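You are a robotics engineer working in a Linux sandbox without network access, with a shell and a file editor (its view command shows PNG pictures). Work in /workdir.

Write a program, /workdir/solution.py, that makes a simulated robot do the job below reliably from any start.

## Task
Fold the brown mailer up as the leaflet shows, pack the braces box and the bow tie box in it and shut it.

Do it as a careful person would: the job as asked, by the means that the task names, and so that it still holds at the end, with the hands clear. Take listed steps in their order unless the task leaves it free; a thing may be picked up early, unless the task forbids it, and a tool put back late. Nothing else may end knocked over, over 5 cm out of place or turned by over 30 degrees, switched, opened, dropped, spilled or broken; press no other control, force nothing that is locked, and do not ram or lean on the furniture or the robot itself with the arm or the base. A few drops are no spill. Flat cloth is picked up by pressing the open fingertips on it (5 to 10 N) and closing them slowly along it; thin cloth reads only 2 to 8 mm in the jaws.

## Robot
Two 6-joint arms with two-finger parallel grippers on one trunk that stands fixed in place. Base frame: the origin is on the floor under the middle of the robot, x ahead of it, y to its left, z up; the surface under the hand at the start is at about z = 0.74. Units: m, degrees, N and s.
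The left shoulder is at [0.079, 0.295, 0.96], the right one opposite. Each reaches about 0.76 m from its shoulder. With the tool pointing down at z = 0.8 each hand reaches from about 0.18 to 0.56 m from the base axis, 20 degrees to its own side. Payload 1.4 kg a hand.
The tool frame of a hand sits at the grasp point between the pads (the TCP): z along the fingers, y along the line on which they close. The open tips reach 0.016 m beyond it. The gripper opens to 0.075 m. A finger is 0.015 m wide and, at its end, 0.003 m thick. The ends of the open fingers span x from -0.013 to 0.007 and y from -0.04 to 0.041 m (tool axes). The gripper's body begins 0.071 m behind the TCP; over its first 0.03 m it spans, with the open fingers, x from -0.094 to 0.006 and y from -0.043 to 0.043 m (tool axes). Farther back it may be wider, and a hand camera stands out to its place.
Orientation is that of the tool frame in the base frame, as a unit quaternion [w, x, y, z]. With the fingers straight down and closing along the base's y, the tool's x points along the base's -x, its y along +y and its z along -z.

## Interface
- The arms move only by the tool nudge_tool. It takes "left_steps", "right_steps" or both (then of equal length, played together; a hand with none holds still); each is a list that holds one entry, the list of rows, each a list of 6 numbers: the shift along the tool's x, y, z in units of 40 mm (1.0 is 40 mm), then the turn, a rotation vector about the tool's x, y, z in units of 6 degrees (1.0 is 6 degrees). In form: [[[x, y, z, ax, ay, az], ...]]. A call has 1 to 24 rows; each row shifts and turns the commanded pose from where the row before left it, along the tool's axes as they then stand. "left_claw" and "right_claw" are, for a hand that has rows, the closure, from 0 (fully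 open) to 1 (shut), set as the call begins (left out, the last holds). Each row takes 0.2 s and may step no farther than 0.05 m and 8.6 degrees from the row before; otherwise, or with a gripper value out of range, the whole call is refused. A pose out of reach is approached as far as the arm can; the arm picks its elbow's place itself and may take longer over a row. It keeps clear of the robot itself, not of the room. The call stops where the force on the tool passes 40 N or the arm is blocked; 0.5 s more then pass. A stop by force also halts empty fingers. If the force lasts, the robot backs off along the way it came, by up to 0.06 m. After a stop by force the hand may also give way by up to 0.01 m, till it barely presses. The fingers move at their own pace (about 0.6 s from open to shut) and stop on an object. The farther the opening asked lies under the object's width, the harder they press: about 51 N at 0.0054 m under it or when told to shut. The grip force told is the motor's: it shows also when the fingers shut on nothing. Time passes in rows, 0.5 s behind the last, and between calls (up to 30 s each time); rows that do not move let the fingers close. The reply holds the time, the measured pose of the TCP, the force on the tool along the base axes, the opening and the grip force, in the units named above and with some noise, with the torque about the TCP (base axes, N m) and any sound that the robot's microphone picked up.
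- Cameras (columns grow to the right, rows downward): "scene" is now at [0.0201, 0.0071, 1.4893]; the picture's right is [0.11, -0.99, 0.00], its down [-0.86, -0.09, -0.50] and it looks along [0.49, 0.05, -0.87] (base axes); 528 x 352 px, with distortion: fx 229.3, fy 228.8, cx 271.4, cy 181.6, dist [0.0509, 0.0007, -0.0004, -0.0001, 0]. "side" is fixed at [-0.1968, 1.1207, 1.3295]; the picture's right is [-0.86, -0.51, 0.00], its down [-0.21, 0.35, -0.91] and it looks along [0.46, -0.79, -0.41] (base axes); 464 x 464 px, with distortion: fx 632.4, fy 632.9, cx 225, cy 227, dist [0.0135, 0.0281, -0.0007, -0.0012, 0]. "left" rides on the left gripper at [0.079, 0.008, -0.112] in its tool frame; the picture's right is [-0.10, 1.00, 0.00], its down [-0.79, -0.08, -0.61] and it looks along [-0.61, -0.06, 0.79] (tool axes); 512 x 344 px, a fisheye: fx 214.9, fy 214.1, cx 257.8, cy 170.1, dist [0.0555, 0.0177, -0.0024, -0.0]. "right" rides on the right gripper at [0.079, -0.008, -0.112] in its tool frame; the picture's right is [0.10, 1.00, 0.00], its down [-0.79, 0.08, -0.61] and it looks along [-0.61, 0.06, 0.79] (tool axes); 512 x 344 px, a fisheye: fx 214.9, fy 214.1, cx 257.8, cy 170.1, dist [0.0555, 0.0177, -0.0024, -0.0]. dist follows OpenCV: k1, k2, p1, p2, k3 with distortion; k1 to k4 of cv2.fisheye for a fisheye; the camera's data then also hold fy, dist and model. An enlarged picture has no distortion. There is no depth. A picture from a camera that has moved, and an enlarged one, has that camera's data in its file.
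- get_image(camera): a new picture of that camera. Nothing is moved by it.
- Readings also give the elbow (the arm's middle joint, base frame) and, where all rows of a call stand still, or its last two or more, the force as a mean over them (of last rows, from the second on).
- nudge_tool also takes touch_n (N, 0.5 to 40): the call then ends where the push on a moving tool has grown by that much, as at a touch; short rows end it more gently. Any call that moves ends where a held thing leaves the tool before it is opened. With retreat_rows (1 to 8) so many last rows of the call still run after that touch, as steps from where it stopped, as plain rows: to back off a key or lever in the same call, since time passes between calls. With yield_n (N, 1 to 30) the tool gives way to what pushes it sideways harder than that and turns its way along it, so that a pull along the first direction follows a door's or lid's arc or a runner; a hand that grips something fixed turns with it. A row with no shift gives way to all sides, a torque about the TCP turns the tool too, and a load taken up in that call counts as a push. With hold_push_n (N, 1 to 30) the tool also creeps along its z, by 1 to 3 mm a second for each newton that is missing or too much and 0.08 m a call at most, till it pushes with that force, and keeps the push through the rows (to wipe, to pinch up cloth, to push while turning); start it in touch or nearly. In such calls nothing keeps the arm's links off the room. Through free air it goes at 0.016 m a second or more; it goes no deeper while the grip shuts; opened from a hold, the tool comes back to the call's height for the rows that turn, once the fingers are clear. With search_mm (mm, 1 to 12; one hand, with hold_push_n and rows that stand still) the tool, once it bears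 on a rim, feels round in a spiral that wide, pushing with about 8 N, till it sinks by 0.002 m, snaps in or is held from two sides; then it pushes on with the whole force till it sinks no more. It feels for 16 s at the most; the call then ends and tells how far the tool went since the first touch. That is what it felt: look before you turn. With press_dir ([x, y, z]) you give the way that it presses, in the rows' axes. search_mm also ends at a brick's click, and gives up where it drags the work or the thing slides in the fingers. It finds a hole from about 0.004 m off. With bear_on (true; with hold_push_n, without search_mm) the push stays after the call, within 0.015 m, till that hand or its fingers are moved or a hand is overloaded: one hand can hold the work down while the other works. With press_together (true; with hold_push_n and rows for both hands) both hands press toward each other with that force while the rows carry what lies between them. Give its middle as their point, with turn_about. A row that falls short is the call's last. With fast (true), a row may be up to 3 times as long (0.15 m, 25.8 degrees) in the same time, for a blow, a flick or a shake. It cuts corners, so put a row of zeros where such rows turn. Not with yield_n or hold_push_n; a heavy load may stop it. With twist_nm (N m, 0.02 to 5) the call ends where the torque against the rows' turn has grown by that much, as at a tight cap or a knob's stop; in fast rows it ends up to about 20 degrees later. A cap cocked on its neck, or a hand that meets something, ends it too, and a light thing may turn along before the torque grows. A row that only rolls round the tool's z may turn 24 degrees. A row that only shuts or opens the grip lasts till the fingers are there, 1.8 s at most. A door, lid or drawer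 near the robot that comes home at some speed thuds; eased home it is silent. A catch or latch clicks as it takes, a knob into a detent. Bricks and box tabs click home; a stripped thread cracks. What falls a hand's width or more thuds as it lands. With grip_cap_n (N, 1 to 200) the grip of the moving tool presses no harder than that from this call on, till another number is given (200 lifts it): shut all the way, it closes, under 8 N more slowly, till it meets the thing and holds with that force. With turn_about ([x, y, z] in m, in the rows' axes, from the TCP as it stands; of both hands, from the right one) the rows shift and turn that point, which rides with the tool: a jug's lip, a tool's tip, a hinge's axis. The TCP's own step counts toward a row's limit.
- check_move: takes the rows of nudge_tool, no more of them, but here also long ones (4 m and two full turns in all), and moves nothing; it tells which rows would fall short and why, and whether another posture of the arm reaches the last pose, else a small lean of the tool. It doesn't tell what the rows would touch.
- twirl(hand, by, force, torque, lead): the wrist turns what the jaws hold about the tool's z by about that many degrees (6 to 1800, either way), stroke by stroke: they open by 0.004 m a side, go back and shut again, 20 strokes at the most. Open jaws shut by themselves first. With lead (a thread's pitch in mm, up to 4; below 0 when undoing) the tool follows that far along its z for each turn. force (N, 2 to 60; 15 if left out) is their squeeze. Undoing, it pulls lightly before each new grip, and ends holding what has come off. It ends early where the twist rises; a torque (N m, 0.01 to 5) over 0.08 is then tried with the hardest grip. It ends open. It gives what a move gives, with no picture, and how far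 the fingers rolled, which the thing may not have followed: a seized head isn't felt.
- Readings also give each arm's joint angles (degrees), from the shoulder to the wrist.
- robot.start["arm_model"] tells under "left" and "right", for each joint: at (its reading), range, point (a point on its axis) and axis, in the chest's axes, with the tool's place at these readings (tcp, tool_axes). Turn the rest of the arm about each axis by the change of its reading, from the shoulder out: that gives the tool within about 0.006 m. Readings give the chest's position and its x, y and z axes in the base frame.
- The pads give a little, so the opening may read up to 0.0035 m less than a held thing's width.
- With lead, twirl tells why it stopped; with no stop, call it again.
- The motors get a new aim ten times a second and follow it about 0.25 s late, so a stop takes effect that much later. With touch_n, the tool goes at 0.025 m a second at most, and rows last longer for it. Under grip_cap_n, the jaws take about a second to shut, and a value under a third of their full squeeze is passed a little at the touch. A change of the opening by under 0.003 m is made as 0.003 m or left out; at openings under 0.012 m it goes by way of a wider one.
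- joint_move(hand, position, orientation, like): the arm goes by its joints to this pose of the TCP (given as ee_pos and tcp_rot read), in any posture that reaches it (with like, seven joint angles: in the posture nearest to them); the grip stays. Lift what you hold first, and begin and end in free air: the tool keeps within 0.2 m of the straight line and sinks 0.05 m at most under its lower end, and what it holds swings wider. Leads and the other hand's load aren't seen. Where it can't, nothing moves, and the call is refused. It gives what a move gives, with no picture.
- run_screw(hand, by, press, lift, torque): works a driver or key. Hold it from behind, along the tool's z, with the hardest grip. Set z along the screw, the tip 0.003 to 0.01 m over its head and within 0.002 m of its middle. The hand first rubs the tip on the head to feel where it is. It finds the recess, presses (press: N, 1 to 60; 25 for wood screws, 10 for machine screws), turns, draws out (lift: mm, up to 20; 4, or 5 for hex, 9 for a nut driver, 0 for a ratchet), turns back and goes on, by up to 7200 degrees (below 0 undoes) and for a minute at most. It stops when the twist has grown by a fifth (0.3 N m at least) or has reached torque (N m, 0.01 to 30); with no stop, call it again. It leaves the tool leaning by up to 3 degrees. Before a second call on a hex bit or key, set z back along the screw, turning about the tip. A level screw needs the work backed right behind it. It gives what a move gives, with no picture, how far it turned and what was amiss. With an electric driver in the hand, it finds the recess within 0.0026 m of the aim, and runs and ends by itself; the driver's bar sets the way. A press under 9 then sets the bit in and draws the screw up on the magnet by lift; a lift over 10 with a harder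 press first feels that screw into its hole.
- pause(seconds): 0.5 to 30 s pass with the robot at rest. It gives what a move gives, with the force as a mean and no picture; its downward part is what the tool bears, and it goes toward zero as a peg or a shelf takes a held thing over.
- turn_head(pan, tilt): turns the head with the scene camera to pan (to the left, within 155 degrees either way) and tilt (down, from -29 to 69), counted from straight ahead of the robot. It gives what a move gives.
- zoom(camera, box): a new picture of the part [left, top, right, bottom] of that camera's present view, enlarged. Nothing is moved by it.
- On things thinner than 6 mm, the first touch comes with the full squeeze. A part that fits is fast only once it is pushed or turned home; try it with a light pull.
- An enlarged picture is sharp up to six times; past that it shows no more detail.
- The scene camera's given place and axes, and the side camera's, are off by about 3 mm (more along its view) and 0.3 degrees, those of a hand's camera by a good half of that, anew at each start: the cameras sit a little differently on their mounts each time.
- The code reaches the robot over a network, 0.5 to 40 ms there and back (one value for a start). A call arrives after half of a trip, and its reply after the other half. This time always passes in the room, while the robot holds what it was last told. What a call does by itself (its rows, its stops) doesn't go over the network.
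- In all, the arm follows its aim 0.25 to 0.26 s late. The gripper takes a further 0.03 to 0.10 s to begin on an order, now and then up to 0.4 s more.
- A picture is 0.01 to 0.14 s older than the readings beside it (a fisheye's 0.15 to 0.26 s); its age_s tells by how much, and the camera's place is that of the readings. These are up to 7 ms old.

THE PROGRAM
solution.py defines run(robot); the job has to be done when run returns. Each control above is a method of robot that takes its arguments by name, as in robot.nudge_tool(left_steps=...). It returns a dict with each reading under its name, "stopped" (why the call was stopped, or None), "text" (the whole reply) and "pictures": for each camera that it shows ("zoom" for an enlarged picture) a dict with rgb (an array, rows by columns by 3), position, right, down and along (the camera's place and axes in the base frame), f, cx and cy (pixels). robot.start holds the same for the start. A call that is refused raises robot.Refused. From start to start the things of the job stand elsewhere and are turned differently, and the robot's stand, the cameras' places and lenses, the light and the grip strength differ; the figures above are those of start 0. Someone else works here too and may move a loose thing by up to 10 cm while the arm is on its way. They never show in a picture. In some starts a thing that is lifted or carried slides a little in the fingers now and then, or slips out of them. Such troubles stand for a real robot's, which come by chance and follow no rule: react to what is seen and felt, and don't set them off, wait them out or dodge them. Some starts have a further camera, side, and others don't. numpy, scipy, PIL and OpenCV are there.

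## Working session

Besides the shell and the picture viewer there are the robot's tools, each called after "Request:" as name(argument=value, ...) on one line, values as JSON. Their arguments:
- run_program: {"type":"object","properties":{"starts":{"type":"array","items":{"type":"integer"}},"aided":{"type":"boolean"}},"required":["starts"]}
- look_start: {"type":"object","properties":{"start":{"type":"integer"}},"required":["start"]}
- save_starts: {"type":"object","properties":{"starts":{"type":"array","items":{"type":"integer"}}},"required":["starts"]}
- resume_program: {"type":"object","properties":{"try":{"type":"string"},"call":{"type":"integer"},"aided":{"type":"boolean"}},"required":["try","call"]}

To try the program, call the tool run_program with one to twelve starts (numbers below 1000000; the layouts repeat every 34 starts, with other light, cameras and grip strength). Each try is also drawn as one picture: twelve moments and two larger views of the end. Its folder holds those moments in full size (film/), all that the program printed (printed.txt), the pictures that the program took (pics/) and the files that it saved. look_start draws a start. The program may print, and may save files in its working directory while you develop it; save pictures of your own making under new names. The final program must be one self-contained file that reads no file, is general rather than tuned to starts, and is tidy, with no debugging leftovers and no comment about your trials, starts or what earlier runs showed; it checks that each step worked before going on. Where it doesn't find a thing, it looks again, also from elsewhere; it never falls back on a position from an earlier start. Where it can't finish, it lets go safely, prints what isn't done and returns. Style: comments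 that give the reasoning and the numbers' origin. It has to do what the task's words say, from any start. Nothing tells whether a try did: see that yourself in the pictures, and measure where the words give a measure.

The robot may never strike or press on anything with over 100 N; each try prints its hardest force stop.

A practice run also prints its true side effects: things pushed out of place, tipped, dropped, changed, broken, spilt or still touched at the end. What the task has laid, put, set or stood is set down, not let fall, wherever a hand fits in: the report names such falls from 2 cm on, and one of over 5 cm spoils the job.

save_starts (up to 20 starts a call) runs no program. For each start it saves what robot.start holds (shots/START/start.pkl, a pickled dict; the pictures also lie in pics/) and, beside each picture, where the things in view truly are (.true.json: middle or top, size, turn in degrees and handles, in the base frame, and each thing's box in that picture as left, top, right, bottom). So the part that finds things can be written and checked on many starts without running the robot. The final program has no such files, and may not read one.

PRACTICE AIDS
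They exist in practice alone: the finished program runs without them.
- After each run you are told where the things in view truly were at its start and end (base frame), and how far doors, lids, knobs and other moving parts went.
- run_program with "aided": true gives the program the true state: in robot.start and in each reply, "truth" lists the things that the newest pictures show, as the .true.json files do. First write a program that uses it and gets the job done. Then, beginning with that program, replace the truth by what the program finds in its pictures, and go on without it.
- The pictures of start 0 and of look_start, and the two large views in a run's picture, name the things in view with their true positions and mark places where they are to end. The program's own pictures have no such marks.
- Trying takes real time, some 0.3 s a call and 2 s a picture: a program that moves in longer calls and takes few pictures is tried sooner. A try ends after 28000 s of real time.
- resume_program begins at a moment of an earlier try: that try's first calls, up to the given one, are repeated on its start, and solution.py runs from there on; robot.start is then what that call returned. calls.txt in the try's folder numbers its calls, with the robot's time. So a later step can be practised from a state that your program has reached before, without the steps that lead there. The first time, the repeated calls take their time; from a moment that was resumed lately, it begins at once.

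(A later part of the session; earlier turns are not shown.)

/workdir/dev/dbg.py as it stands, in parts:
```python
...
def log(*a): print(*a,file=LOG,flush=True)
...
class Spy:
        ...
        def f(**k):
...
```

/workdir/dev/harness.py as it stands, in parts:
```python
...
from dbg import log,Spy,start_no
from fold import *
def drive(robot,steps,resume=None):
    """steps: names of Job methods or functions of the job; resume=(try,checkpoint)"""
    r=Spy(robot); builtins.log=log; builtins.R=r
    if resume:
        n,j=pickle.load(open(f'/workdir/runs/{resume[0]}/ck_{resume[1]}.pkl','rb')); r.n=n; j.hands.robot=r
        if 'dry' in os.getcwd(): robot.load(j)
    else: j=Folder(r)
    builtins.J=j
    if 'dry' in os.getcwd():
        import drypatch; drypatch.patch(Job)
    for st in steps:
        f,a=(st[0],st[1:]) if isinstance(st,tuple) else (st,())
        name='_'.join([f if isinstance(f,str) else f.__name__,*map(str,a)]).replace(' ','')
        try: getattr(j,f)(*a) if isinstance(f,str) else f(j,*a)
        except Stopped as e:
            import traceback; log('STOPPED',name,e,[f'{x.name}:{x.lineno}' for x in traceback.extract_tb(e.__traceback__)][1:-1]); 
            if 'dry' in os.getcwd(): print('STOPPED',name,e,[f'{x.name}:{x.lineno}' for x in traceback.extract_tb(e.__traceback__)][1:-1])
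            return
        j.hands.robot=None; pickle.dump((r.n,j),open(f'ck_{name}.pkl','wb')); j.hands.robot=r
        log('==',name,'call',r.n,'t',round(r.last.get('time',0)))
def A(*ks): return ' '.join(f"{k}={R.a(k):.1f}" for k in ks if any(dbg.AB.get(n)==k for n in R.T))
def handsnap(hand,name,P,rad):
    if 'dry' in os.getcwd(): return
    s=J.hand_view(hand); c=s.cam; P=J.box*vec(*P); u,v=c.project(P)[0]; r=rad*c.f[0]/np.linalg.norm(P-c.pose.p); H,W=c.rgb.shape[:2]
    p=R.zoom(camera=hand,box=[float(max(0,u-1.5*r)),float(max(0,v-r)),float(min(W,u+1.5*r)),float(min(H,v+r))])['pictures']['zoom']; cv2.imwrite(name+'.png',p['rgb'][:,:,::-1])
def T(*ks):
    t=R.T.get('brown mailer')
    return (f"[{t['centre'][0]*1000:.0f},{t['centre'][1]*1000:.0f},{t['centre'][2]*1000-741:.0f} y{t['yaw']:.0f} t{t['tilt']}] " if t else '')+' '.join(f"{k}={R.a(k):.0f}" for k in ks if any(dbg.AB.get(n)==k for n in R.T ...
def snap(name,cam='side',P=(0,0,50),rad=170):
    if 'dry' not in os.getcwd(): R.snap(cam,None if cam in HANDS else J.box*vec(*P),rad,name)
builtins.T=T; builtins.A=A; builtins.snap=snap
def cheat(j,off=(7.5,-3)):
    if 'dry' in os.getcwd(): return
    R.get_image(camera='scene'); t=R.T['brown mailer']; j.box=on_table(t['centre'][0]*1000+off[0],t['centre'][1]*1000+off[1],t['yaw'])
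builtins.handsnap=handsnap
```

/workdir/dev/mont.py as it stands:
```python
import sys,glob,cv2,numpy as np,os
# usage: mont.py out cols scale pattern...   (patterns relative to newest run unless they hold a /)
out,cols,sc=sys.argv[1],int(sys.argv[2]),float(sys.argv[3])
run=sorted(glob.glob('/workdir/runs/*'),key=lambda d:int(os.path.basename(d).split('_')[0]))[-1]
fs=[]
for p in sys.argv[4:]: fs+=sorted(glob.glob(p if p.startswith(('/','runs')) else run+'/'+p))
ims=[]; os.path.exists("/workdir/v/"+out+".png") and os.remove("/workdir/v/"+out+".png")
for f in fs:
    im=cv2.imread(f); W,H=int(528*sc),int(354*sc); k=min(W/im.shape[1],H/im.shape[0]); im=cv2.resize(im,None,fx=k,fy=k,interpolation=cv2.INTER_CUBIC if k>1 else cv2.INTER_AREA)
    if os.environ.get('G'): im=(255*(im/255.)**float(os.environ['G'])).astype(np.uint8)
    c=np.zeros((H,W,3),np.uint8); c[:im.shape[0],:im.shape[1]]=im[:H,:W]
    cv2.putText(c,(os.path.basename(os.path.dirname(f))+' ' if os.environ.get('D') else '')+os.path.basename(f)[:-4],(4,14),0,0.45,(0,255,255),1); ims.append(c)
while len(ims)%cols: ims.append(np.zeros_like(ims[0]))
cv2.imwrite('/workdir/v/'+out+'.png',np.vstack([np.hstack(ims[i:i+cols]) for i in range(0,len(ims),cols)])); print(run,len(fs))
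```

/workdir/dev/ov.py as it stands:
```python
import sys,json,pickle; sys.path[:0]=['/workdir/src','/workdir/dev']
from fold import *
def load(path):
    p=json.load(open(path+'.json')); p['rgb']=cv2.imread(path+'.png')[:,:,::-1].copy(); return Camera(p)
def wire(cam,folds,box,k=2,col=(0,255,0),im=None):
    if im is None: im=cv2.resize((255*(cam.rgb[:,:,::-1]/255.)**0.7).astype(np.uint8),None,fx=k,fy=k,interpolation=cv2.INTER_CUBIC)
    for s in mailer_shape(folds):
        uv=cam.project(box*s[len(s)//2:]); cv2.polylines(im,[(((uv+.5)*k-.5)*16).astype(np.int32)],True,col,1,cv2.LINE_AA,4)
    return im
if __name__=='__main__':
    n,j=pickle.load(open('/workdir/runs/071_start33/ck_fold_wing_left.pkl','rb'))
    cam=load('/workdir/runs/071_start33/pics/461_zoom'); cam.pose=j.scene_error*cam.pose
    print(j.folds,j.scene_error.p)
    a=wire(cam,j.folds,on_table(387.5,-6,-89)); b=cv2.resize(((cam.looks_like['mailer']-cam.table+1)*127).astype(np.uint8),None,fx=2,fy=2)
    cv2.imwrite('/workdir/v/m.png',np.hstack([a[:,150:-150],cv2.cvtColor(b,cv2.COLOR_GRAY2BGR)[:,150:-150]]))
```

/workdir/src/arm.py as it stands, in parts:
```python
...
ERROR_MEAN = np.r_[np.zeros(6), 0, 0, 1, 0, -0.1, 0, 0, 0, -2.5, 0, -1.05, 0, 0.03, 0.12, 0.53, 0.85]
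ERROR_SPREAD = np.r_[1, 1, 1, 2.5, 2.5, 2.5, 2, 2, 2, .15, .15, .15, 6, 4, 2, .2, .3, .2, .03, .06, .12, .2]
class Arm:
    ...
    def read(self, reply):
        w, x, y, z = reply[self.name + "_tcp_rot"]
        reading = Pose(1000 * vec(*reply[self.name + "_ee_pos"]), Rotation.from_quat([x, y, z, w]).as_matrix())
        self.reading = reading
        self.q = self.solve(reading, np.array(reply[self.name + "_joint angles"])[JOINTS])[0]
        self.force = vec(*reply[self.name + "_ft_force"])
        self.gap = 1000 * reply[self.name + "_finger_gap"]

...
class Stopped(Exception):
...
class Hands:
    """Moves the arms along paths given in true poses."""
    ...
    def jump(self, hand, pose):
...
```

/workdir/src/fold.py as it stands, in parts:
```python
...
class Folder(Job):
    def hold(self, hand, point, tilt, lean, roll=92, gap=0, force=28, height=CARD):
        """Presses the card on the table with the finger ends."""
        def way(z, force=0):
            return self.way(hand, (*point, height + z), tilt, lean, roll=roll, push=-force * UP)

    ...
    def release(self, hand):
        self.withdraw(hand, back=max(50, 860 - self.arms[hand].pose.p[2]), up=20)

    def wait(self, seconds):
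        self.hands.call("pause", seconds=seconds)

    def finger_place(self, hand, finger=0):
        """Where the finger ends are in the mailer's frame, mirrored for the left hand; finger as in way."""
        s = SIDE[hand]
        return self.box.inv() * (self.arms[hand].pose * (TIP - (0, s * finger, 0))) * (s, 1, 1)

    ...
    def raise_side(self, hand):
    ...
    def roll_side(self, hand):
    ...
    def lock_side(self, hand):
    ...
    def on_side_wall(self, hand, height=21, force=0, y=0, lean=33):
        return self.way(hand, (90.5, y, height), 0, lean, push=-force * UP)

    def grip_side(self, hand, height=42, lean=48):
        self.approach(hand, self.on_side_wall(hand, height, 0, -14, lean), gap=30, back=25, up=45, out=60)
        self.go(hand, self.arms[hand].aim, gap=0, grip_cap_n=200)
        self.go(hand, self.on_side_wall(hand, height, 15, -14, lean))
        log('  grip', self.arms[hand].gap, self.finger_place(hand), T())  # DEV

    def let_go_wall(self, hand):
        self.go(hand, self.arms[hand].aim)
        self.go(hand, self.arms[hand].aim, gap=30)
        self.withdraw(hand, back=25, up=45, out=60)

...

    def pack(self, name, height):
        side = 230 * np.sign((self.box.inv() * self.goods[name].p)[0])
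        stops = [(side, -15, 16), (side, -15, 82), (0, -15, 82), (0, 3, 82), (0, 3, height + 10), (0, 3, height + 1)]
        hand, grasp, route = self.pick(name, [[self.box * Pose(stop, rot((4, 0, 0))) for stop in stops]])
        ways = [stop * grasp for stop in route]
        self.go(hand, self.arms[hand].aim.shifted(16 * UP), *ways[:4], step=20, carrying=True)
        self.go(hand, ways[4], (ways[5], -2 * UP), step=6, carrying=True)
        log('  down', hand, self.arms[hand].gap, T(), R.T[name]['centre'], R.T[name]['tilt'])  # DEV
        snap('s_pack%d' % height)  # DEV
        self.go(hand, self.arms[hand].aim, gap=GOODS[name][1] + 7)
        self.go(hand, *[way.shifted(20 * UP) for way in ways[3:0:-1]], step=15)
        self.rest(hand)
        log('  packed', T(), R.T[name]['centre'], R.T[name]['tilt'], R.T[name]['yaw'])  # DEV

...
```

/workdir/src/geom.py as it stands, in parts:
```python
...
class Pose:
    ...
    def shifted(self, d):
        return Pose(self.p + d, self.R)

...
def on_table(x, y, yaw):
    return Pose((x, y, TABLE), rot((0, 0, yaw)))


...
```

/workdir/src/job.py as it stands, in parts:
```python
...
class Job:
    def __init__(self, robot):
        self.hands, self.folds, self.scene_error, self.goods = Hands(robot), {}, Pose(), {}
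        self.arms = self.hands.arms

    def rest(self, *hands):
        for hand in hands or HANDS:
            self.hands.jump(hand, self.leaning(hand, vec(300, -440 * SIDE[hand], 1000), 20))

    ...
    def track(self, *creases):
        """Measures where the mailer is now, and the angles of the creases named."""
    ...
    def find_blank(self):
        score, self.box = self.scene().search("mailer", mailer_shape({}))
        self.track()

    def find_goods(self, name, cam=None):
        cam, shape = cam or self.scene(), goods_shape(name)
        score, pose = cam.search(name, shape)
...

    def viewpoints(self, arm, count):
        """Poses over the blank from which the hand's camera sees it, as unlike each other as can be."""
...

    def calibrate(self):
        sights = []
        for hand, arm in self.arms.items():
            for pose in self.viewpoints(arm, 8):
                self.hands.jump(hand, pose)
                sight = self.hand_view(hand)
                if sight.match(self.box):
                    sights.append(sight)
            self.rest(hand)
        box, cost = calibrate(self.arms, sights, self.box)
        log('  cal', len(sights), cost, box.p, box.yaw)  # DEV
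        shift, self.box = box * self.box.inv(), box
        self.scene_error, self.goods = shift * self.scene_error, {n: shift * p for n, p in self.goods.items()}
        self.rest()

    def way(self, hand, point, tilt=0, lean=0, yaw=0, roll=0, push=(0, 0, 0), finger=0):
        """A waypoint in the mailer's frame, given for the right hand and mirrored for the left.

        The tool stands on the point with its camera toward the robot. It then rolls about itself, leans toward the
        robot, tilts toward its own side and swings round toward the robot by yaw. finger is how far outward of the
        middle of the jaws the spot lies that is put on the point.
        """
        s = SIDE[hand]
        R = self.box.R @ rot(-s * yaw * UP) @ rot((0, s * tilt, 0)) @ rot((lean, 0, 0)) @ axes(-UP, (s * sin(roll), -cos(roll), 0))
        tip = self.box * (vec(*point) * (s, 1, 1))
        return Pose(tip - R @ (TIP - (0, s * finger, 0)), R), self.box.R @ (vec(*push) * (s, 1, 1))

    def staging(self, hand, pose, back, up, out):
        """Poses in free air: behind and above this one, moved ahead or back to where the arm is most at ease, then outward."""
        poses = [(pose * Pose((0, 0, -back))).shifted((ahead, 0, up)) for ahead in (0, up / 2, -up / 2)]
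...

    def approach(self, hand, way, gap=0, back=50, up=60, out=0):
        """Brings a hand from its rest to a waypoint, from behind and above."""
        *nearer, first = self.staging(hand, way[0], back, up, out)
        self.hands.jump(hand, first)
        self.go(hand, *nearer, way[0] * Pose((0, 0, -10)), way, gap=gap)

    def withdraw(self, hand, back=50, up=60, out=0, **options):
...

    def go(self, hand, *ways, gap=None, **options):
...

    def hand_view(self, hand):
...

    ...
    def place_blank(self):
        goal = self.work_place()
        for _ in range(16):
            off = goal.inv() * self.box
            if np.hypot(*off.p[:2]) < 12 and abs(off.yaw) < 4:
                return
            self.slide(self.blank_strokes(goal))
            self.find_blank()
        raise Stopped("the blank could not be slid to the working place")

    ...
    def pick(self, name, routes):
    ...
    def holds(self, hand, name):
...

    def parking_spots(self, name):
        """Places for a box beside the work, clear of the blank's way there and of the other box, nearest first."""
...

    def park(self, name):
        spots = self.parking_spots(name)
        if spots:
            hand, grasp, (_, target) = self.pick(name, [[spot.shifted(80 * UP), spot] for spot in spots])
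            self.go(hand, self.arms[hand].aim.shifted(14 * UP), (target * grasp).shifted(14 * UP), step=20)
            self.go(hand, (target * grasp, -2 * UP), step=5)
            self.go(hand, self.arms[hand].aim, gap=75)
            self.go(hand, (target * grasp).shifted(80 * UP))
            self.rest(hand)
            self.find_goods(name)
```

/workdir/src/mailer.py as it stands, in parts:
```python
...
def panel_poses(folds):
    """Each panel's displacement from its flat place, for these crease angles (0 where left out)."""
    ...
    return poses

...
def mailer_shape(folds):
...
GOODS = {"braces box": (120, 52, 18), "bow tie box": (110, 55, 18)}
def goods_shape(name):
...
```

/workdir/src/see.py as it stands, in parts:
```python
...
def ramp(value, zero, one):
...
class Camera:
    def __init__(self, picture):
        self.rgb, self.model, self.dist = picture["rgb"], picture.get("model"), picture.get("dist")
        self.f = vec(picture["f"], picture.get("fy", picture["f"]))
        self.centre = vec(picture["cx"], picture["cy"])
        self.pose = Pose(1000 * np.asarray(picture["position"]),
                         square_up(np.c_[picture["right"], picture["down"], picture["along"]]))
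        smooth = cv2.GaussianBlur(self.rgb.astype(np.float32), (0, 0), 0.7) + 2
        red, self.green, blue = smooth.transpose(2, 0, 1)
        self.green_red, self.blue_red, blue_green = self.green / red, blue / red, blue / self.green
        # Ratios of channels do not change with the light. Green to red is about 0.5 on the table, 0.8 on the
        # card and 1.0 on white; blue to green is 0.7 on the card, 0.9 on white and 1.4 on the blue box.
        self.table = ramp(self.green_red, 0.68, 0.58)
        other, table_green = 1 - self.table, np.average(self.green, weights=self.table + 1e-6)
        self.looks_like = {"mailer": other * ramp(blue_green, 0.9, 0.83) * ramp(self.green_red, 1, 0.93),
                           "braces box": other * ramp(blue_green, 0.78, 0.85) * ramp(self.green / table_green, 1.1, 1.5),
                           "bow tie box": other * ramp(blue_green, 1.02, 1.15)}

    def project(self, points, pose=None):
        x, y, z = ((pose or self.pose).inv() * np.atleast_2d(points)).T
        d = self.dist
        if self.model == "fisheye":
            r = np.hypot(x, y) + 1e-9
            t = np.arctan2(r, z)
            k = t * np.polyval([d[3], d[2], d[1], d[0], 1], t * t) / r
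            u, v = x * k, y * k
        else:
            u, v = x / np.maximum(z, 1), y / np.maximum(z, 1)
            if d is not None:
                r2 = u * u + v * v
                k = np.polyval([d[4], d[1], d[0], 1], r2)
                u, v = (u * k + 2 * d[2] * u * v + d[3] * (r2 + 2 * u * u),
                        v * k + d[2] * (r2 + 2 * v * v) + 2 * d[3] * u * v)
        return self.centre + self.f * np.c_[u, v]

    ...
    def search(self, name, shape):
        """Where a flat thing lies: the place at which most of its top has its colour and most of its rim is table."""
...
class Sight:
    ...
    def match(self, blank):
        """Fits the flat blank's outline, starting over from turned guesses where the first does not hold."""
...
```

```bash
cd /workdir && python3 - <<'E'
s=open('src/see.py').read()
a=s.index('        # Ratios of channels'); b=s.index('    def project')
s=s[:a]+'''        # Ratios of channels do not change with the light. Green to red is about 0.5 on the table, 0.8 on the
        # card and 1.0 on white; blue to green is 0.7 on the card, 0.9 on white and 1.4 on the blue box.
        reddish = ramp(self.green_red, 0.68, 0.58)
        # Upright card is tinged red by the table, but stays yellower than it: by 0.3 in this measure.
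        yellow = np.log(self.green_red) / 4 - np.log(blue_green)
        card = ramp(yellow - np.average(yellow, weights=reddish + 1e-6), 0.11, 0.21)
        self.table = reddish * (1 - card)
        bright = ramp(self.green / np.average(self.green, weights=self.table + 1e-6), 1.1, 1.5)
        self.looks_like = {"mailer": card, "braces box": (1 - reddish) * (1 - card) * ramp(blue_green, 0.78, 0.85) * bright,
                           "bow tie box": (1 - reddish) * ramp(blue_green, 1.02, 1.15)}

'''+s[b:]
open('src/see.py','w').write(s)
E
cd dev; cat > ov4.py <<'E'
from ov import *
import time
def fit(cam,box,folds,*cr):
    def place(x): return mailer_shape({**folds,**dict(zip(cr,x[3:]))}),on_table(*x[:3])
    return cam.fit("mailer",place,[*box.p[:2],box.yaw]+[folds.get(c,0) for c in cr],[8,8,3]+[10]*len(cr))
for ck,pic,cr in (('fold_wing_left','461',('lid',)),('fold_tuck','481',('lid','tuck'))):
    n,j=pickle.load(open(f'/workdir/runs/071_start33/ck_{ck}.pkl','rb')); cam=load(f'/workdir/runs/071_start33/pics/{pic}_zoom'); cam.pose=j.scene_error*cam.pose
    t=time.time(); print(fit(cam,j.box,j.folds),fit(cam,j.box,j.folds,*cr),time.time()-t)
E=[]
for n in range(34):
    cam=load(f'/workdir/shots/{n}/pics/000_scene'); T={t['name']:t for t in json.load(open(f'/workdir/shots/{n}/pics/000_scene.true.json'))['things']}
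    row=[]
    for name,key,shape in (('mailer','brown mailer',mailer_shape({})),*[(g,g,goods_shape(g)) for g in GOODS]):
        if key not in T: row+=[np.nan]*2; continue
        sc,p=cam.search(name,shape); row+=[sc,np.linalg.norm(p.p[:2]-1000*np.array(T[key]['centre'][:2]))]
    E.append(row)
E=np.array(E); np.set_printoptions(precision=2,suppress=True); print(np.nanmin(E,0),np.nanmax(E,0)); print([(i,e.round(2).tolist()) for i,e in enumerate(E) if np.nanmax(e)>15])
E
python3 ov4.py
```

```text
[388.96105138  -6.13002648 -89.41381815] [389.7243648   -5.93350681 -89.35531538   0.64664206] 0.14686274528503418
[386.88042182  -7.05080857 -88.80650416] [391.11035311  -6.84541506 -88.94494108 -31.62360712  95.57717703] 0.1395106315612793
[0.43 1.   0.37 0.   0.28 1.  ] [  0.96  14.32   0.95 650.     0.74  10.2 ]
[(15, [0.65, 1.41, 0.4, 650.0, 0.73, 9.43]), (25, [0.56, 12.37, 0.37, 17.8, 0.74, 8.0]), (30, [0.54, 5.0, 0.6, 16.16, 0.6, 8.06])]
```

```bash
cd /workdir && python3 - <<'E'
s=open('src/see.py').read()
a=s.index('def calibrate(')
s=s[:a]+'''def calibrate(arms, series):
    """Fits both arms' errors to series of pictures, each given as (sights, the blank's rough place then).

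    Returns the blank's place in the last series and the mean squared misfit, which is about 1 for a good fit.
    """
    n, start = len(ERROR_MEAN), np.array([(*blank.p[:2], blank.yaw) for _, blank in series])

    def unpack(x):
        return ({h: ERROR_MEAN + ERROR_SPREAD * x[i * n:i * n + n] for i, h in enumerate(HANDS)},
                [on_table(*place) for place in start + 10 * x[2 * n:].reshape(-1, 3)])

    def misfit(x):
        errors, places = unpack(x)
        return np.concatenate([s.misfit(errors[s.arm.name], place) for (sights, _), place in zip(series, places) for s in sights] + [x])

    x = np.concatenate([(arms[h].error - ERROR_MEAN) / ERROR_SPREAD for h in HANDS] + [np.zeros(start.size)])
    fit = least_squares(misfit, x, method="lm", xtol=1e-3, ftol=1e-3)
    errors, places = unpack(fit.x)
    for h in HANDS:
        arms[h].error = errors[h]
    return places[-1], np.mean(fit.fun ** 2)
'''
open('src/see.py','w').write(s)

s=open('src/job.py').read()
a=s.index('    def calibrate(self):'); b=s.index('    def way(self')
s=s[:a]+'''    def calibrate(self):
        """Measures the arms' errors with the flat blank as the target, and ties the head's camera to them."""
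        for _ in range(3):
            sights, before = [], self.box
            for hand, arm in self.arms.items():
                for pose in self.viewpoints(arm, 8):
                    self.hands.jump(hand, pose)
                    sight = self.hand_view(hand)
                    if sight.match(self.box):
                        sights.append(sight)
                self.rest(hand)
            self.find_blank()
            log('  sights', [sum(s.arm is arm for s in sights) for arm in self.arms.values()])  # DEV
            if self.lies_at(before, 4, 1.5) and all(sum(s.arm is arm for s in sights) >= 4 for arm in self.arms.values()):
                break
        else:
            raise Stopped("the hands' cameras did not get a steady view of the blank")
        self.series.append((sights, self.box))
        box, misfit = calibrate(self.arms, self.series)
        log('  cal', round(misfit, 2), box.p, box.yaw, T())  # DEV
        shift, self.box = box * self.box.inv(), box
        self.scene_error, self.goods = shift * self.scene_error, {n: shift * p for n, p in self.goods.items()}
        self.rest()

    def lies_at(self, goal, distance=12, angle=4):
        off = goal.inv() * self.box
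        return np.hypot(*off.p[:2]) < distance and abs(off.yaw) < angle

'''+s[b:]
s=s.replace('''self.scene_error, self.goods = Hands(robot), {}, Pose(), {}
        self.arms = self.hands.arms''','''self.scene_error, self.goods = Hands(robot), {}, Pose(), {}
        self.arms, self.series = self.hands.arms, []''')
s=s.replace('''            off = goal.inv() * self.box
            if np.hypot(*off.p[:2]) < 12 and abs(off.yaw) < 4:
                return
''','''            if self.lies_at(goal):
                return
''')
a=s.index('    def park(self, name):')
s=s[:a]+'''    def carry(self, hand, name, *ways, **options):
        """Moves a box in the jaws; false where it was lost or met something."""
        return not self.go(hand, *ways, carrying=True, **options)["stopped"] and self.holds(hand, name)

    def park(self, name):
        for _ in range(4):
            spots = self.parking_spots(name)
            if not spots:
                return
            hand, grasp, (_, target) = self.pick(name, [[spot.shifted(80 * UP), spot] for spot in spots])
            arm = self.arms[hand]
            if self.carry(hand, name, arm.aim.shifted(14 * UP), (target * grasp).shifted(14 * UP), step=20):
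                self.go(hand, (target * grasp, -2 * UP), step=5)
            elif self.holds(hand, name):
                self.go(hand, arm.aim.shifted(-30 * UP), step=5, touch_n=6)
            self.go(hand, arm.aim, gap=75)
            self.go(hand, arm.aim.shifted(80 * UP))
            self.rest(hand)
            self.find_goods(name)
        raise Stopped(f"the {name} could not be put out of the way")
'''
open('src/job.py','w').write(s)

s=open('src/fold.py').read()
a=s.index('    def pack(self')
s=s[:a]+'''    def carry_box(self, goal):
        self.grip_side("right")
        grip = self.on_side_wall("right", 42, 0, -14, 48)[0]
        end = goal * self.box.inv() * grip
        self.go("right", grip, grip.shifted(3 * UP), end.shifted(3 * UP), end, step=10, turn=2)
        self.box = goal
        self.let_go_wall("right")
        self.track()
'''
open('src/fold.py','w').write(s)
open('src/pack.py','w').write('''from fold import *
# ---
class Packer(Folder):
    def pack(self, name, height):
        for _ in range(4):
            self.find_goods(name)
            side = 230 * np.sign((self.box.inv() * self.goods[name].p)[0])
            stops = [(side, -15, 16), (side, -15, 82), (0, -15, 82), (0, 3, 82), (0, 3, height + 10), (0, 3, height + 1)]
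            hand, grasp, route = self.pick(name, [[self.box * Pose(stop, rot((4, 0, 0))) for stop in stops]])
            arm, ways = self.arms[hand], [stop * grasp for stop in route]
            done = (self.carry(hand, name, arm.aim.shifted(16 * UP), *ways[:4], step=20)
                    and self.carry(hand, name, ways[4], (ways[5], -2 * UP), step=6))
            log('  down', done, hand, arm.gap, self.finger_place(hand), T(), R.T[name]['centre'], R.T[name]['tilt'])  # DEV
            self.go(hand, arm.aim, gap=GOODS[name][1] + 7)
            high = arm.aim.shifted((ways[3].p[2] + 20 - arm.aim.p[2]) * UP)
            self.go(hand, high, *[way.shifted(20 * UP) for way in ways[2:0:-1] if abs(self.finger_place(hand)[0]) < 150], step=15)
            self.rest(hand)
            self.track()
            log('  packed', T(), R.T[name]['centre'], R.T[name]['tilt'], R.T[name]['yaw'])  # DEV
            if done:
                return
        raise Stopped(f"the {name} could not be packed")

    def fork(self, lid, radius, gap=75, lean=14, force=3, squeeze=0):
        """The far finger behind the lid, the near one in front of the tuck flap."""
        frame = panel_poses({"back": 89, "lid": lid})["lid"]
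        spot = frame * (5, 117.5 + radius, 0)
        if lid < lean:
            spot = frame * (5, 227.2, 0) + (109.7 - radius) * vec(0, sin(lean), -cos(lean))
        pose, push = self.way("right", spot, 15, lean, roll=90, push=frame.R @ (force * UP) + (0, squeeze, 0))
        return pose.shifted(self.box.R @ rot((0, 15, 0)) @ rot((lean, 0, 0)) @ (0, -gap / 2, 0)), push

    def close_lid(self):
        k = ('B', 'lid', 'tuck', 'rw', 'lw', 'F')  # DEV
        self.hold("left", (92, -20), 42, 6, roll=0, height=64)
        start = self.fork(self.folds["lid"] - 3, 92)[0].shifted(self.box.R @ (0, 10, 0))
        self.approach("right", (start, np.zeros(3)), gap=75, back=70, up=35)
        self.go("right", *[self.fork(lid, radius, 75, lean) for lid, radius, lean in
                           ((-26, 85, 12), (0, 85, 8), (15, 88, 2), (30, 88, -2), (44, 84, -2), (50, 68, 5))], step=10)
        log('  over', T(*k), self.arms["right"].force)  # DEV
        for lid, radius, gap, lean, squeeze in ((50, 67, 58, 9, 4), (50, 66, 42, 14, 6), (59, 58, 42, 14, 6), (68, 52, 46, 12, 6)):
            self.go("right", self.fork(lid, radius, gap, lean, 5, squeeze), gap=gap, step=6)
            log('  ', lid, T(*k), self.arms["right"].force, self.arms["right"].gap)  # DEV
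        self.go("right", self.fork(70, 52, 75, 4, 5), gap=75)
        self.go("right", self.fork(82, 54, 75, -3, 8), self.fork(90, 54, 75, -5, 14), step=6)
        self.wait(3)
        self.folds.update(lid=90, tuck=90)
        self.withdraw("right", back=30, up=70)
        self.release("left")
        self.track("lid")
        snap('s_shut', 'scene', P=(0, 0, 60), rad=130)  # DEV
        log('  end', T(*k))  # DEV
''')
s=open('dev/harness.py').read().replace('from fold import *','from pack import *').replace('j=Folder(r)','j=Packer(r)').replace("r.n=n; j.hands.robot=r","r.n=n; j.hands.robot=r; j.__class__=Packer")
s=s.replace("        j.hands.robot=None; pickle.dump((r.n,j),open(f'ck_{name}.pkl','wb')); j.hands.robot=r","""        for ss,_ in getattr(j,'series',[]):
            for s_ in ss: s_.cam=None
        j.hands.robot=None; w=j.wide; j.wide=slim(w); pickle.dump((r.n,j),open(f'ck_{name}.pkl','wb')); j.hands.robot=r; j.wide=w""")
s+='''
def slim(c):
    import copy; c=copy.copy(c); c.green_red=c.blue_red=c.table=c.looks_like=None; return c
def to(j,x,formed=0):
    goal=on_table(x,0,-90)
    for _ in range(3):
        if j.lies_at(goal): return
        (j.carry_box if formed else j.carry_blank)(goal)
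def side(j,h): j.raise_side(h); j.roll_side(h); j.lock_side(h)
def recal(j): j.calibrate()
ALL=['survey','calibrate',('park','braces box'),('park','bow tie box'),'place_blank',recal,'start_walls','fold_back',(to,440),'fold_front',('fold_ears','front'),(to,372),('fold_ears','back'),
     (side,'right'),(to,373,2),(side,'left'),(to,378,1),('fold_wing','right'),('fold_wing','left'),(to,379,1),'fold_tuck',('pack','braces box',3),('pack','bow tie box',21),'close_lid']
ALL.remove((to,373,2))
def after(name):
    names=['_'.join([f if isinstance(f,str) else f.__name__,*map(str,a)]).replace(' ','') for f,*a in [s if isinstance(s,tuple) else (s,) for s in ALL]]
    return ALL[names.index(name)+1:]
'''
open('dev/harness.py','w').write(s)
E
cat dev/drypatch.py
cat > solution.py <<'E'
import sys; sys.path.insert(0,'/workdir/dev')
from harness import *
def run(robot): drive(robot,['track']+after('fold_tuck'),('071_start33','fold_tuck'))
E
CM=8 python3 dev/dry.py 33 2>&1 | grep -v "wall top/finger"
```

```text
import os
from fold import *
def patch(Job):
    Job.track=lambda s,*a,**k:None
    def cal(s): s.box=on_table(float(os.environ.get('X',355)),0,-90)
    for k in ('survey','calibrate','place_blank'): setattr(Job,k,cal)
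    Job.park=lambda s,n:None
    Arm.give=lambda s,q,f:0*q
    Job.find_goods=lambda s,*a:True
    Job.holds=lambda s,*a:True
    Job.hand_view=lambda s,h:type('S',(),{'cam':None})
pack:14 {'@left wing/finger': 2}
pack:16 {'@left wing/finger': 2}
close_lid:38 {'@tuck/finger': 2}
dry ok
```

Request:
resume_program(try="071_start33", call=418, aided=true)

```text
start 33: the program ran to its end; ended at 801 s after 52 calls; force stops 0; side effects: none; picture: runs/075_start33/film.png
truly, at the start (base frame, m): brown mailer middle [0.35, -0.066, 0.741], turned -94.0 degrees; braces box middle [0.349, -0.449, 0.749], turned 81.0 degrees; brown mailer inside top [0.354, -0.066, 0.743], turned -94.0 degrees; bow tie box middle [0.418, 0.261, 0.749], turned -157.0 degrees; brown mailer right inner wall middle [0.336, -0.256, 0.741], turned to 0.0 degrees (shut 90.0, open 0.0); brown mailer left wall top middle [0.362, 0.092, 0.741], turned to 0.0 degrees (shut 90.0, open 0.0); brown mailer left outer wall middle [0.359, 0.058, 0.741], turned to -0.0 degrees (shut 90.0, open 0.0); brown mailer left front ear middle [0.273, 0.055, 0.741], turned to -0.0 degrees (shut 90.0, open 0.0); brown mailer right wall top middle [0.338, -0.223, 0.741], turned to 0.0 degrees (shut 90.0, open 0.0); brown mailer left inner wall middle [0.364, 0.125, 0.741], turned to 0.0 degrees (shut 90.0, open 0.0); brown mailer right outer wall middle [0.341, -0.189, 0.741], turned to -0.0 degrees (shut 90.0, open 0.0); brown mailer right back ear middle [0.427, -0.187, 0.741], turned to 0.0 degrees (shut 90.0, open 0.0); brown mailer left back ear middle [0.444, 0.042, 0.741], turned to 0.0 degrees (shut 90.0, open 0.0); brown mailer right front ear middle [0.256, -0.174, 0.741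], turned to -0.0 degrees (shut 90.0, open 0.0); brown mailer front wall middle [0.263, -0.059, 0.741], turned to -0.0 degrees (shut 90.0, open 0.0); brown mailer back wall middle [0.437, -0.072, 0.741], turned to -0.0 degrees (shut 90.0, open 0.0)
truly, at the end (base frame, m): brown mailer middle [0.253, -0.005, 0.798], turned -89.0 degrees; braces box middle [0.286, -0.007, 0.763], turned 87.0 degrees; brown mailer inside top [0.254, -0.005, 0.794], turned -89.0 degrees; bow tie box middle [0.328, -0.009, 0.752], turned 87.0 degrees; brown mailer right front ear middle [0.283, -0.095, 0.83], turned to 89.5 degrees (shut 90.0, open 0.0); brown mailer left front ear middle [0.28, 0.086, 0.83], turned to 89.5 degrees (shut 90.0, open 0.0); brown mailer right outer wall middle [0.285, -0.098, 0.798], turned to 89.6 degrees (shut 90.0, open 0.0); brown mailer right wall top middle [0.316, -0.094, 0.798], turned to 83.9 degrees (shut 90.0, open 0.0); brown mailer right inner wall middle [0.286, -0.091, 0.798], turned to 95.4 degrees (shut 90.0, open 0.0); brown mailer left outer wall middle [0.281, 0.089, 0.798], turned to 89.5 degrees (shut 90.0, open 0.0); brown mailer left wall top middle [0.312, 0.086, 0.798], turned to 87.1 degrees (shut 90.0, open 0.0); brown mailer left inner wall middle [0.282, 0.082, 0.798], turned to 92.2 degrees (shut 90.0, open 0.0); brown mailer right back ear middle [0.284, -0.095, 0.766], turned to 89.5 degrees (shut 90.0, open 0.0); brown mailer right lid wing middle [0.371, -0.086, 0.764], turned to 88.1 degrees (shut 90.0, open 0.0); brown mailer left lid wing middle [0.368, 0.08, 0.764], turned to 88.3 degrees (shut 90.0, open 0.0)
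truly, parts that move: brown mailer right inner wall turns from 90 (shut) to 0 (open) degrees: 0 at the start, 0 to 95.5 on the way, 95.4 at the end; brown mailer left wall top turns from 90 (shut) to 0 (open) degrees: 0 at the start, 0 to 87.1 on the way, 87.1 at the end; brown mailer left outer wall turns from 90 (shut) to 0 (open) degrees: -0 at the start, -0 to 89.6 on the way, 89.5 at the end; brown mailer left front ear turns from 90 (shut) to 0 (open) degrees: -0 at the start, -0 to 89.5 on the way, 89.5 at the end; brown mailer right wall top turns from 90 (shut) to 0 (open) degrees: 0 at the start, 0 to 83.9 on the way, 83.9 at the end; brown mailer left inner wall turns from 90 (shut) to 0 (open) degrees: 0 at the start, 0 to 95.2 on the way, 92.2 at the end; brown mailer right outer wall turns from 90 (shut) to 0 (open) degrees: -0 at the start, -0 to 89.6 on the way, 89.6 at the end; brown mailer right back ear turns from 90 (shut) to 0 (open) degrees: 0 at the start, 0 to 89.5 on the way, 89.5 at the end
```

```bash
cd /workdir && dev/L
```

```text
  track [386.9  -6.8 -88.9] [382,-4,0 y-88 t0] 
== track call 419 t 711
  goods braces box 0.92 [ 355.2 -448.9  740. ] 80
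  goods braces box 0.81 [ 351.3 -451.4  740. ] 80
  gap 51.7
  down True right 51.7 [-0.4  0.4 10. ] [382,-4,0 y-88 t0]  [0.381, -0.005, 0.754] 4
  track [387.8  -6.2 -89.6] [383,-3,0 y-89 t0] 
  packed [383,-3,0 y-89 t0]  [0.383, -0.004, 0.752] 0 91.0
== pack_bracesbox_3 call 435 t 740
  goods bow tie box 0.62 [434.9 366.4 740. ] 4
  goods bow tie box 0.6 [426.4 370.  740. ] 1
  gap 53.900000000000006
  down True left 53.900000000000006 [ 2.2  0.6 27.5] [383,-3,0 y-89 t0]  [0.382, -0.005, 0.771] 3
  track [388.3  -6.1 -89.7] [383,-3,0 y-89 t0] 
  packed [383,-3,0 y-89 t0]  [0.382, -0.005, 0.77] 0 91.0
== pack_bowtiebox_21 call 450 t 767
  hold [132.1 -19.3  21.8] [ 0.5 -0.5  1.8]
   ~~ 456 nudge_tool [-142.    0.    0.] -1.0 close_lid:38
  over [242,-4,0 y-90 t2] B=90 lid=-42 tuck=85 rw=88 lw=88 F=90 [ 2.7  2.2 -0.4]
   50 [243,-4,0 y-90 t0] B=90 lid=-44 tuck=87 rw=88 lw=88 F=90 [-0.7 -1.6  0. ] 60.3
   ~~ 458 nudge_tool [ 5.  0. 12.] 0.0 close_lid:42
   50 [248,-4,12 y-90 t12] B=90 lid=-29 tuck=94 rw=88 lw=88 F=90 [0.5 0.1 6.9] 50.3
   ~~ 459 nudge_tool [11.  3. 31.] 0.0 close_lid:42
   59 [259,-1,43 y-90 t50] B=90 lid=20 tuck=89 rw=88 lw=88 F=90 [-0.5 -3.4  2.4] 40.7
   ~~ 460 nudge_tool [-6.  0.  2.] 0.0 close_lid:42
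   68 [253,-1,45 y-90 t53] B=90 lid=17 tuck=92 rw=88 lw=88 F=90 [0.  0.  3.3] 46.1
   ~~ 461 nudge_tool [-34.  -2.  -1.] 0.0 close_lid:44
   ~~ 462 nudge_tool [-1. -3.  4.] 1.0 close_lid:45
   ~~ 464 nudge_tool [34.  1.  9.] 0.0 close_lid:48/withdraw:156
  track [321.   -3.9 -82.6 136.2] [253,-5,57 y-89 t90] 
  end [253,-5,57 y-89 t90] B=90 lid=-0 tuck=85 rw=88 lw=88 F=90
== close_lid call 470 t 801
```

```bash
cd /workdir && python3 - <<'E'
s=open('src/pack.py').read()
s=s.replace('''        self.hold("left", (92, -20), 42, 6, roll=0, height=64)
''','''        self.hold("left", (88, -22), 42, 6, roll=0, force=24, height=64)
        handsnap("left", 's_hold', (-90, -20, 64), 50)  # DEV
        if self.finger_place("left")[2] < 48:
            raise Stopped("the hand slipped off the side wall")
''')
s=s.replace('''        self.go("right", self.fork(70, 52, 75, 4, 5), gap=75)
''','''        self.go("right", self.fork(70, 52, 75, 4, 5), gap=75)
        self.release("left")
''').replace('''        self.withdraw("right", back=30, up=70)
        self.release("left")
''','''        self.withdraw("right", back=30, up=70)
''')
open('src/pack.py','w').write(s)
E
cat > solution.py <<'E'
import sys; sys.path.insert(0,'/workdir/dev')
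from harness import *
def run(robot): drive(robot,['close_lid'],('075_start33','pack_bowtiebox_21'))
E
CM=8 python3 dev/dry.py 33 2>&1 | grep -v "wall top/finger"
```

```text
close_lid:41 {'@tuck/finger': 2}
dry ok
```

Request:
resume_program(try="075_start33", call=450, aided=true)

```text
start 33: the program ran to its end; ended at 803 s after 24 calls; force stops 0; side effects: none; picture: runs/076_start33/film.png
truly, at the start (base frame, m): brown mailer middle [0.35, -0.066, 0.741], turned -94.0 degrees; braces box middle [0.349, -0.449, 0.749], turned 81.0 degrees; brown mailer inside top [0.354, -0.066, 0.743], turned -94.0 degrees; bow tie box middle [0.418, 0.261, 0.749], turned -157.0 degrees; brown mailer right inner wall middle [0.336, -0.256, 0.741], turned to 0.0 degrees (shut 90.0, open 0.0); brown mailer left wall top middle [0.362, 0.092, 0.741], turned to 0.0 degrees (shut 90.0, open 0.0); brown mailer left outer wall middle [0.359, 0.058, 0.741], turned to -0.0 degrees (shut 90.0, open 0.0); brown mailer left front ear middle [0.273, 0.055, 0.741], turned to -0.0 degrees (shut 90.0, open 0.0); brown mailer right wall top middle [0.338, -0.223, 0.741], turned to 0.0 degrees (shut 90.0, open 0.0); brown mailer left inner wall middle [0.364, 0.125, 0.741], turned to 0.0 degrees (shut 90.0, open 0.0); brown mailer right outer wall middle [0.341, -0.189, 0.741], turned to -0.0 degrees (shut 90.0, open 0.0); brown mailer right back ear middle [0.427, -0.187, 0.741], turned to 0.0 degrees (shut 90.0, open 0.0); brown mailer left back ear middle [0.444, 0.042, 0.741], turned to 0.0 degrees (shut 90.0, open 0.0); brown mailer right front ear middle [0.256, -0.174, 0.741], turned to -0.0 degrees (shut 90.0, open 0.0); brown mailer front wall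 middle [0.263, -0.059, 0.741], turned to -0.0 degrees (shut 90.0, open 0.0); brown mailer back wall middle [0.437, -0.072, 0.741], turned to -0.0 degrees (shut 90.0, open 0.0)
truly, at the end (base frame, m): brown mailer middle [0.446, -0.127, 0.741], turned -118.0 degrees; braces box middle [0.42, -0.115, 0.752], turned 62.0 degrees; brown mailer inside top [0.45, -0.129, 0.743], turned -118.0 degrees; bow tie box middle [0.422, -0.118, 0.77], turned 62.0 degrees; brown mailer right lid wing middle [0.434, -0.214, 0.856], turned to 88.0 degrees (shut 90.0, open 0.0); brown mailer right wall top middle [0.404, -0.206, 0.803], turned to 83.9 degrees (shut 90.0, open 0.0); brown mailer right outer wall middle [0.402, -0.209, 0.772], turned to 89.6 degrees (shut 90.0, open 0.0); brown mailer right back ear middle [0.432, -0.221, 0.771], turned to 89.5 degrees (shut 90.0, open 0.0); brown mailer right inner wall middle [0.406, -0.203, 0.773], turned to 95.4 degrees (shut 90.0, open 0.0); brown mailer right front ear middle [0.376, -0.192, 0.771], turned to 89.5 degrees (shut 90.0, open 0.0); brown mailer tuck flap middle [0.464, -0.136, 0.911], turned to 85.5 degrees (shut 90.0, open 0.0); brown mailer lid middle [0.492, -0.151, 0.857], turned to 5.9 degrees (shut 90.0, open 0.0); brown mailer back wall middle [0.496, -0.153, 0.772], turned to 89.3 degrees (shut 90.0, open 0.0); brown mailer front wall middle [0.396, -0.1, 0.772], turned to 89.7 degrees (shut 90.0, open 0.0)
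truly, parts that move: brown mailer right inner wall turns from 90 (shut) to 0 (open) degrees: 0 at the start, 0 to 95.5 on the way, 95.4 at the end; brown mailer left wall top turns from 90 (shut) to 0 (open) degrees: 0 at the start, 0 to 87 on the way, 87 at the end; brown mailer left outer wall turns from 90 (shut) to 0 (open) degrees: -0 at the start, -0 to 89.6 on the way, 89.6 at the end; brown mailer left front ear turns from 90 (shut) to 0 (open) degrees: -0 at the start, -0 to 89.5 on the way, 89.5 at the end; brown mailer right wall top turns from 90 (shut) to 0 (open) degrees: 0 at the start, 0 to 83.9 on the way, 83.9 at the end; brown mailer left inner wall turns from 90 (shut) to 0 (open) degrees: 0 at the start, 0 to 95.2 on the way, 92.3 at the end; brown mailer right outer wall turns from 90 (shut) to 0 (open) degrees: -0 at the start, -0 to 89.6 on the way, 89.6 at the end; brown mailer right back ear turns from 90 (shut) to 0 (open) degrees: 0 at the start, 0 to 89.5 on the way, 89.5 at the end
```

```bash
cd /workdir && dev/L;  G=0.7 python3 dev/mont.py m 2 1.0 's_*.png'
```

```text
  hold [ 94.  -21.2  54.1] [-2.   0.3 21.2]
  over [383,-3,0 y-89 t0] B=89 lid=50 tuck=85 rw=88 lw=89 F=90 [2.  0.9 2.1]
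   50 [383,-3,0 y-89 t0] B=91 lid=45 tuck=103 rw=88 lw=89 F=90 [-0.1 -1.9  0.8] 60.5
   50 [383,-3,0 y-89 t0] B=91 lid=42 tuck=131 rw=88 lw=89 F=90 [-0.9 -3.5 -0.1] 41.7
   59 [383,-3,0 y-89 t0] B=91 lid=47 tuck=136 rw=88 lw=89 F=90 [-1.9 -1.9  3.1] 41.6
   68 [383,-3,0 y-89 t0] B=91 lid=50 tuck=138 rw=88 lw=89 F=90 [-1.7 -2.   4.5] 46.1
   ~~ 470 nudge_tool [ 22. -27.  67.] -4.0 close_lid:52/withdraw:156
   ~~ 471 joint_move [ 42. -97. -67.] -25.0 close_lid:52/withdraw:157/rest:23
  track [ 488.  -138.8  -52.5   64.8] [446,-127,0 y-118 t0] 
  end [446,-127,0 y-118 t0] B=89 lid=6 tuck=86 rw=88 lw=89 F=90
== close_lid call 474 t 802
/workdir/runs/076_start33 2
```

View /workdir/v/m.png

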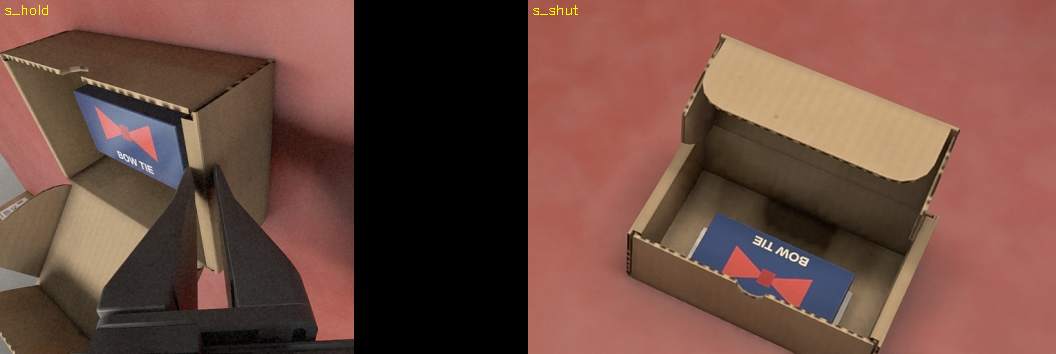

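```bash
cd /workdir && python3 - <<'E'
s=open('src/job.py').read()
s=s.replace('''        self.go(hand, *nearer, way[0] * Pose((0, 0, -10)), way, gap=gap)
''','''        self.go(hand, *nearer, way[0] * Pose((0, 0, -10)), way, gap=gap, grip_cap_n=200)
''')
s=s.replace('''        *nearer, first = self.staging(hand, way[0], back, up, out)
''','''        *nearer, first = self.staging(hand, way[0], back, up, out)
        if abs(self.arms[hand].gap - gap) > 20:
            self.go(hand, self.arms[hand].aim, gap=gap, grip_cap_n=200)
''')
open('src/job.py','w').write(s)
s=open('src/pack.py').read()
a=s.index('    def fork(self')
s=s[:a]+'''    def fork(self, lid, radius, gap=75, lean=14, push=(0, 0, 0)):
        """The far finger behind the lid, the near one in front of the tuck flap."""
        frame = panel_poses({"back": 89, "lid": lid})["lid"]
        spot = frame * (5, 117.5 + radius, 0)
        if lid < lean:
            spot = frame * (5, 227.2, 0) + (109.7 - radius) * vec(0, sin(lean), -cos(lean))
        pose, push = self.way("right", spot, 15, lean, roll=90, push=push)
        return pose.shifted(self.box.R @ rot((0, 15, 0)) @ rot((lean, 0, 0)) @ (0, -gap / 2, 0)), push

    def close_lid(self):
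        k = ('B', 'lid', 'tuck', 'rw', 'lw', 'F')  # DEV
        arm = self.arms["right"]
        self.hold("left", (88, -22), 42, 6, roll=0, force=24, height=64)
        handsnap("left", 's_hold', (-90, -20, 64), 50)  # DEV
        if self.finger_place("left")[2] < 48:
            raise Stopped("the hand slipped off the side wall")
        pose, push = self.fork(self.folds["lid"] - 3, 92)
        self.approach("right", (pose.shifted(self.box.R @ (0, 10, 0)), push), gap=75, back=70, up=35)
        self.go("right", *[self.fork(lid, radius, 75, lean, (0, -2, -2 * sin(lid))) for lid, radius, lean in
                           ((-26, 85, 12), (0, 85, 8), (15, 88, 2), (30, 88, -2), (44, 84, -2), (50, 68, 5))], step=10)
        log('  over', T(*k), arm.force)  # DEV
        offset = np.zeros(3)
        for lid, radius, gap, lean, pull in ((50, 67, 58, 9, 1), (50, 66, 44, 14, 0), (59, 58, 44, 14, 0), (68, 52, 47, 12, 0),
                                             (73, 54, 54, 5, 0), (77, 54, 64, 0, 0), (82, 54, 75, -3, 0)):
            pose, push = self.fork(lid, radius, gap, lean, (0, -pull, -4))
            self.go("right", (pose.shifted(offset), push), gap=gap, step=6)
            miss = pose * TIP - arm.pose * TIP
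            offset[:2] += 0.7 * miss[:2]
            log('  ', lid, T(*k), arm.force, round(arm.gap), miss)  # DEV
        self.release("left")
        self.go("right", self.fork(90, 54, 75, -5, -14 * UP), step=6)
        self.wait(3)
        self.folds.update(lid=90, tuck=90)
        self.withdraw("right", back=30, up=70)
        self.track()
        snap('s_shut', 'scene', P=(0, 0, 60), rad=130)  # DEV
        log('  end', T(*k))  # DEV
'''
open('src/pack.py','w').write(s)
E
CM=8 python3 dev/dry.py 33 2>&1 | grep -v "wall top/finger"
```

```text
close_lid:42 {'@tuck/finger': 2}
dry ok
```

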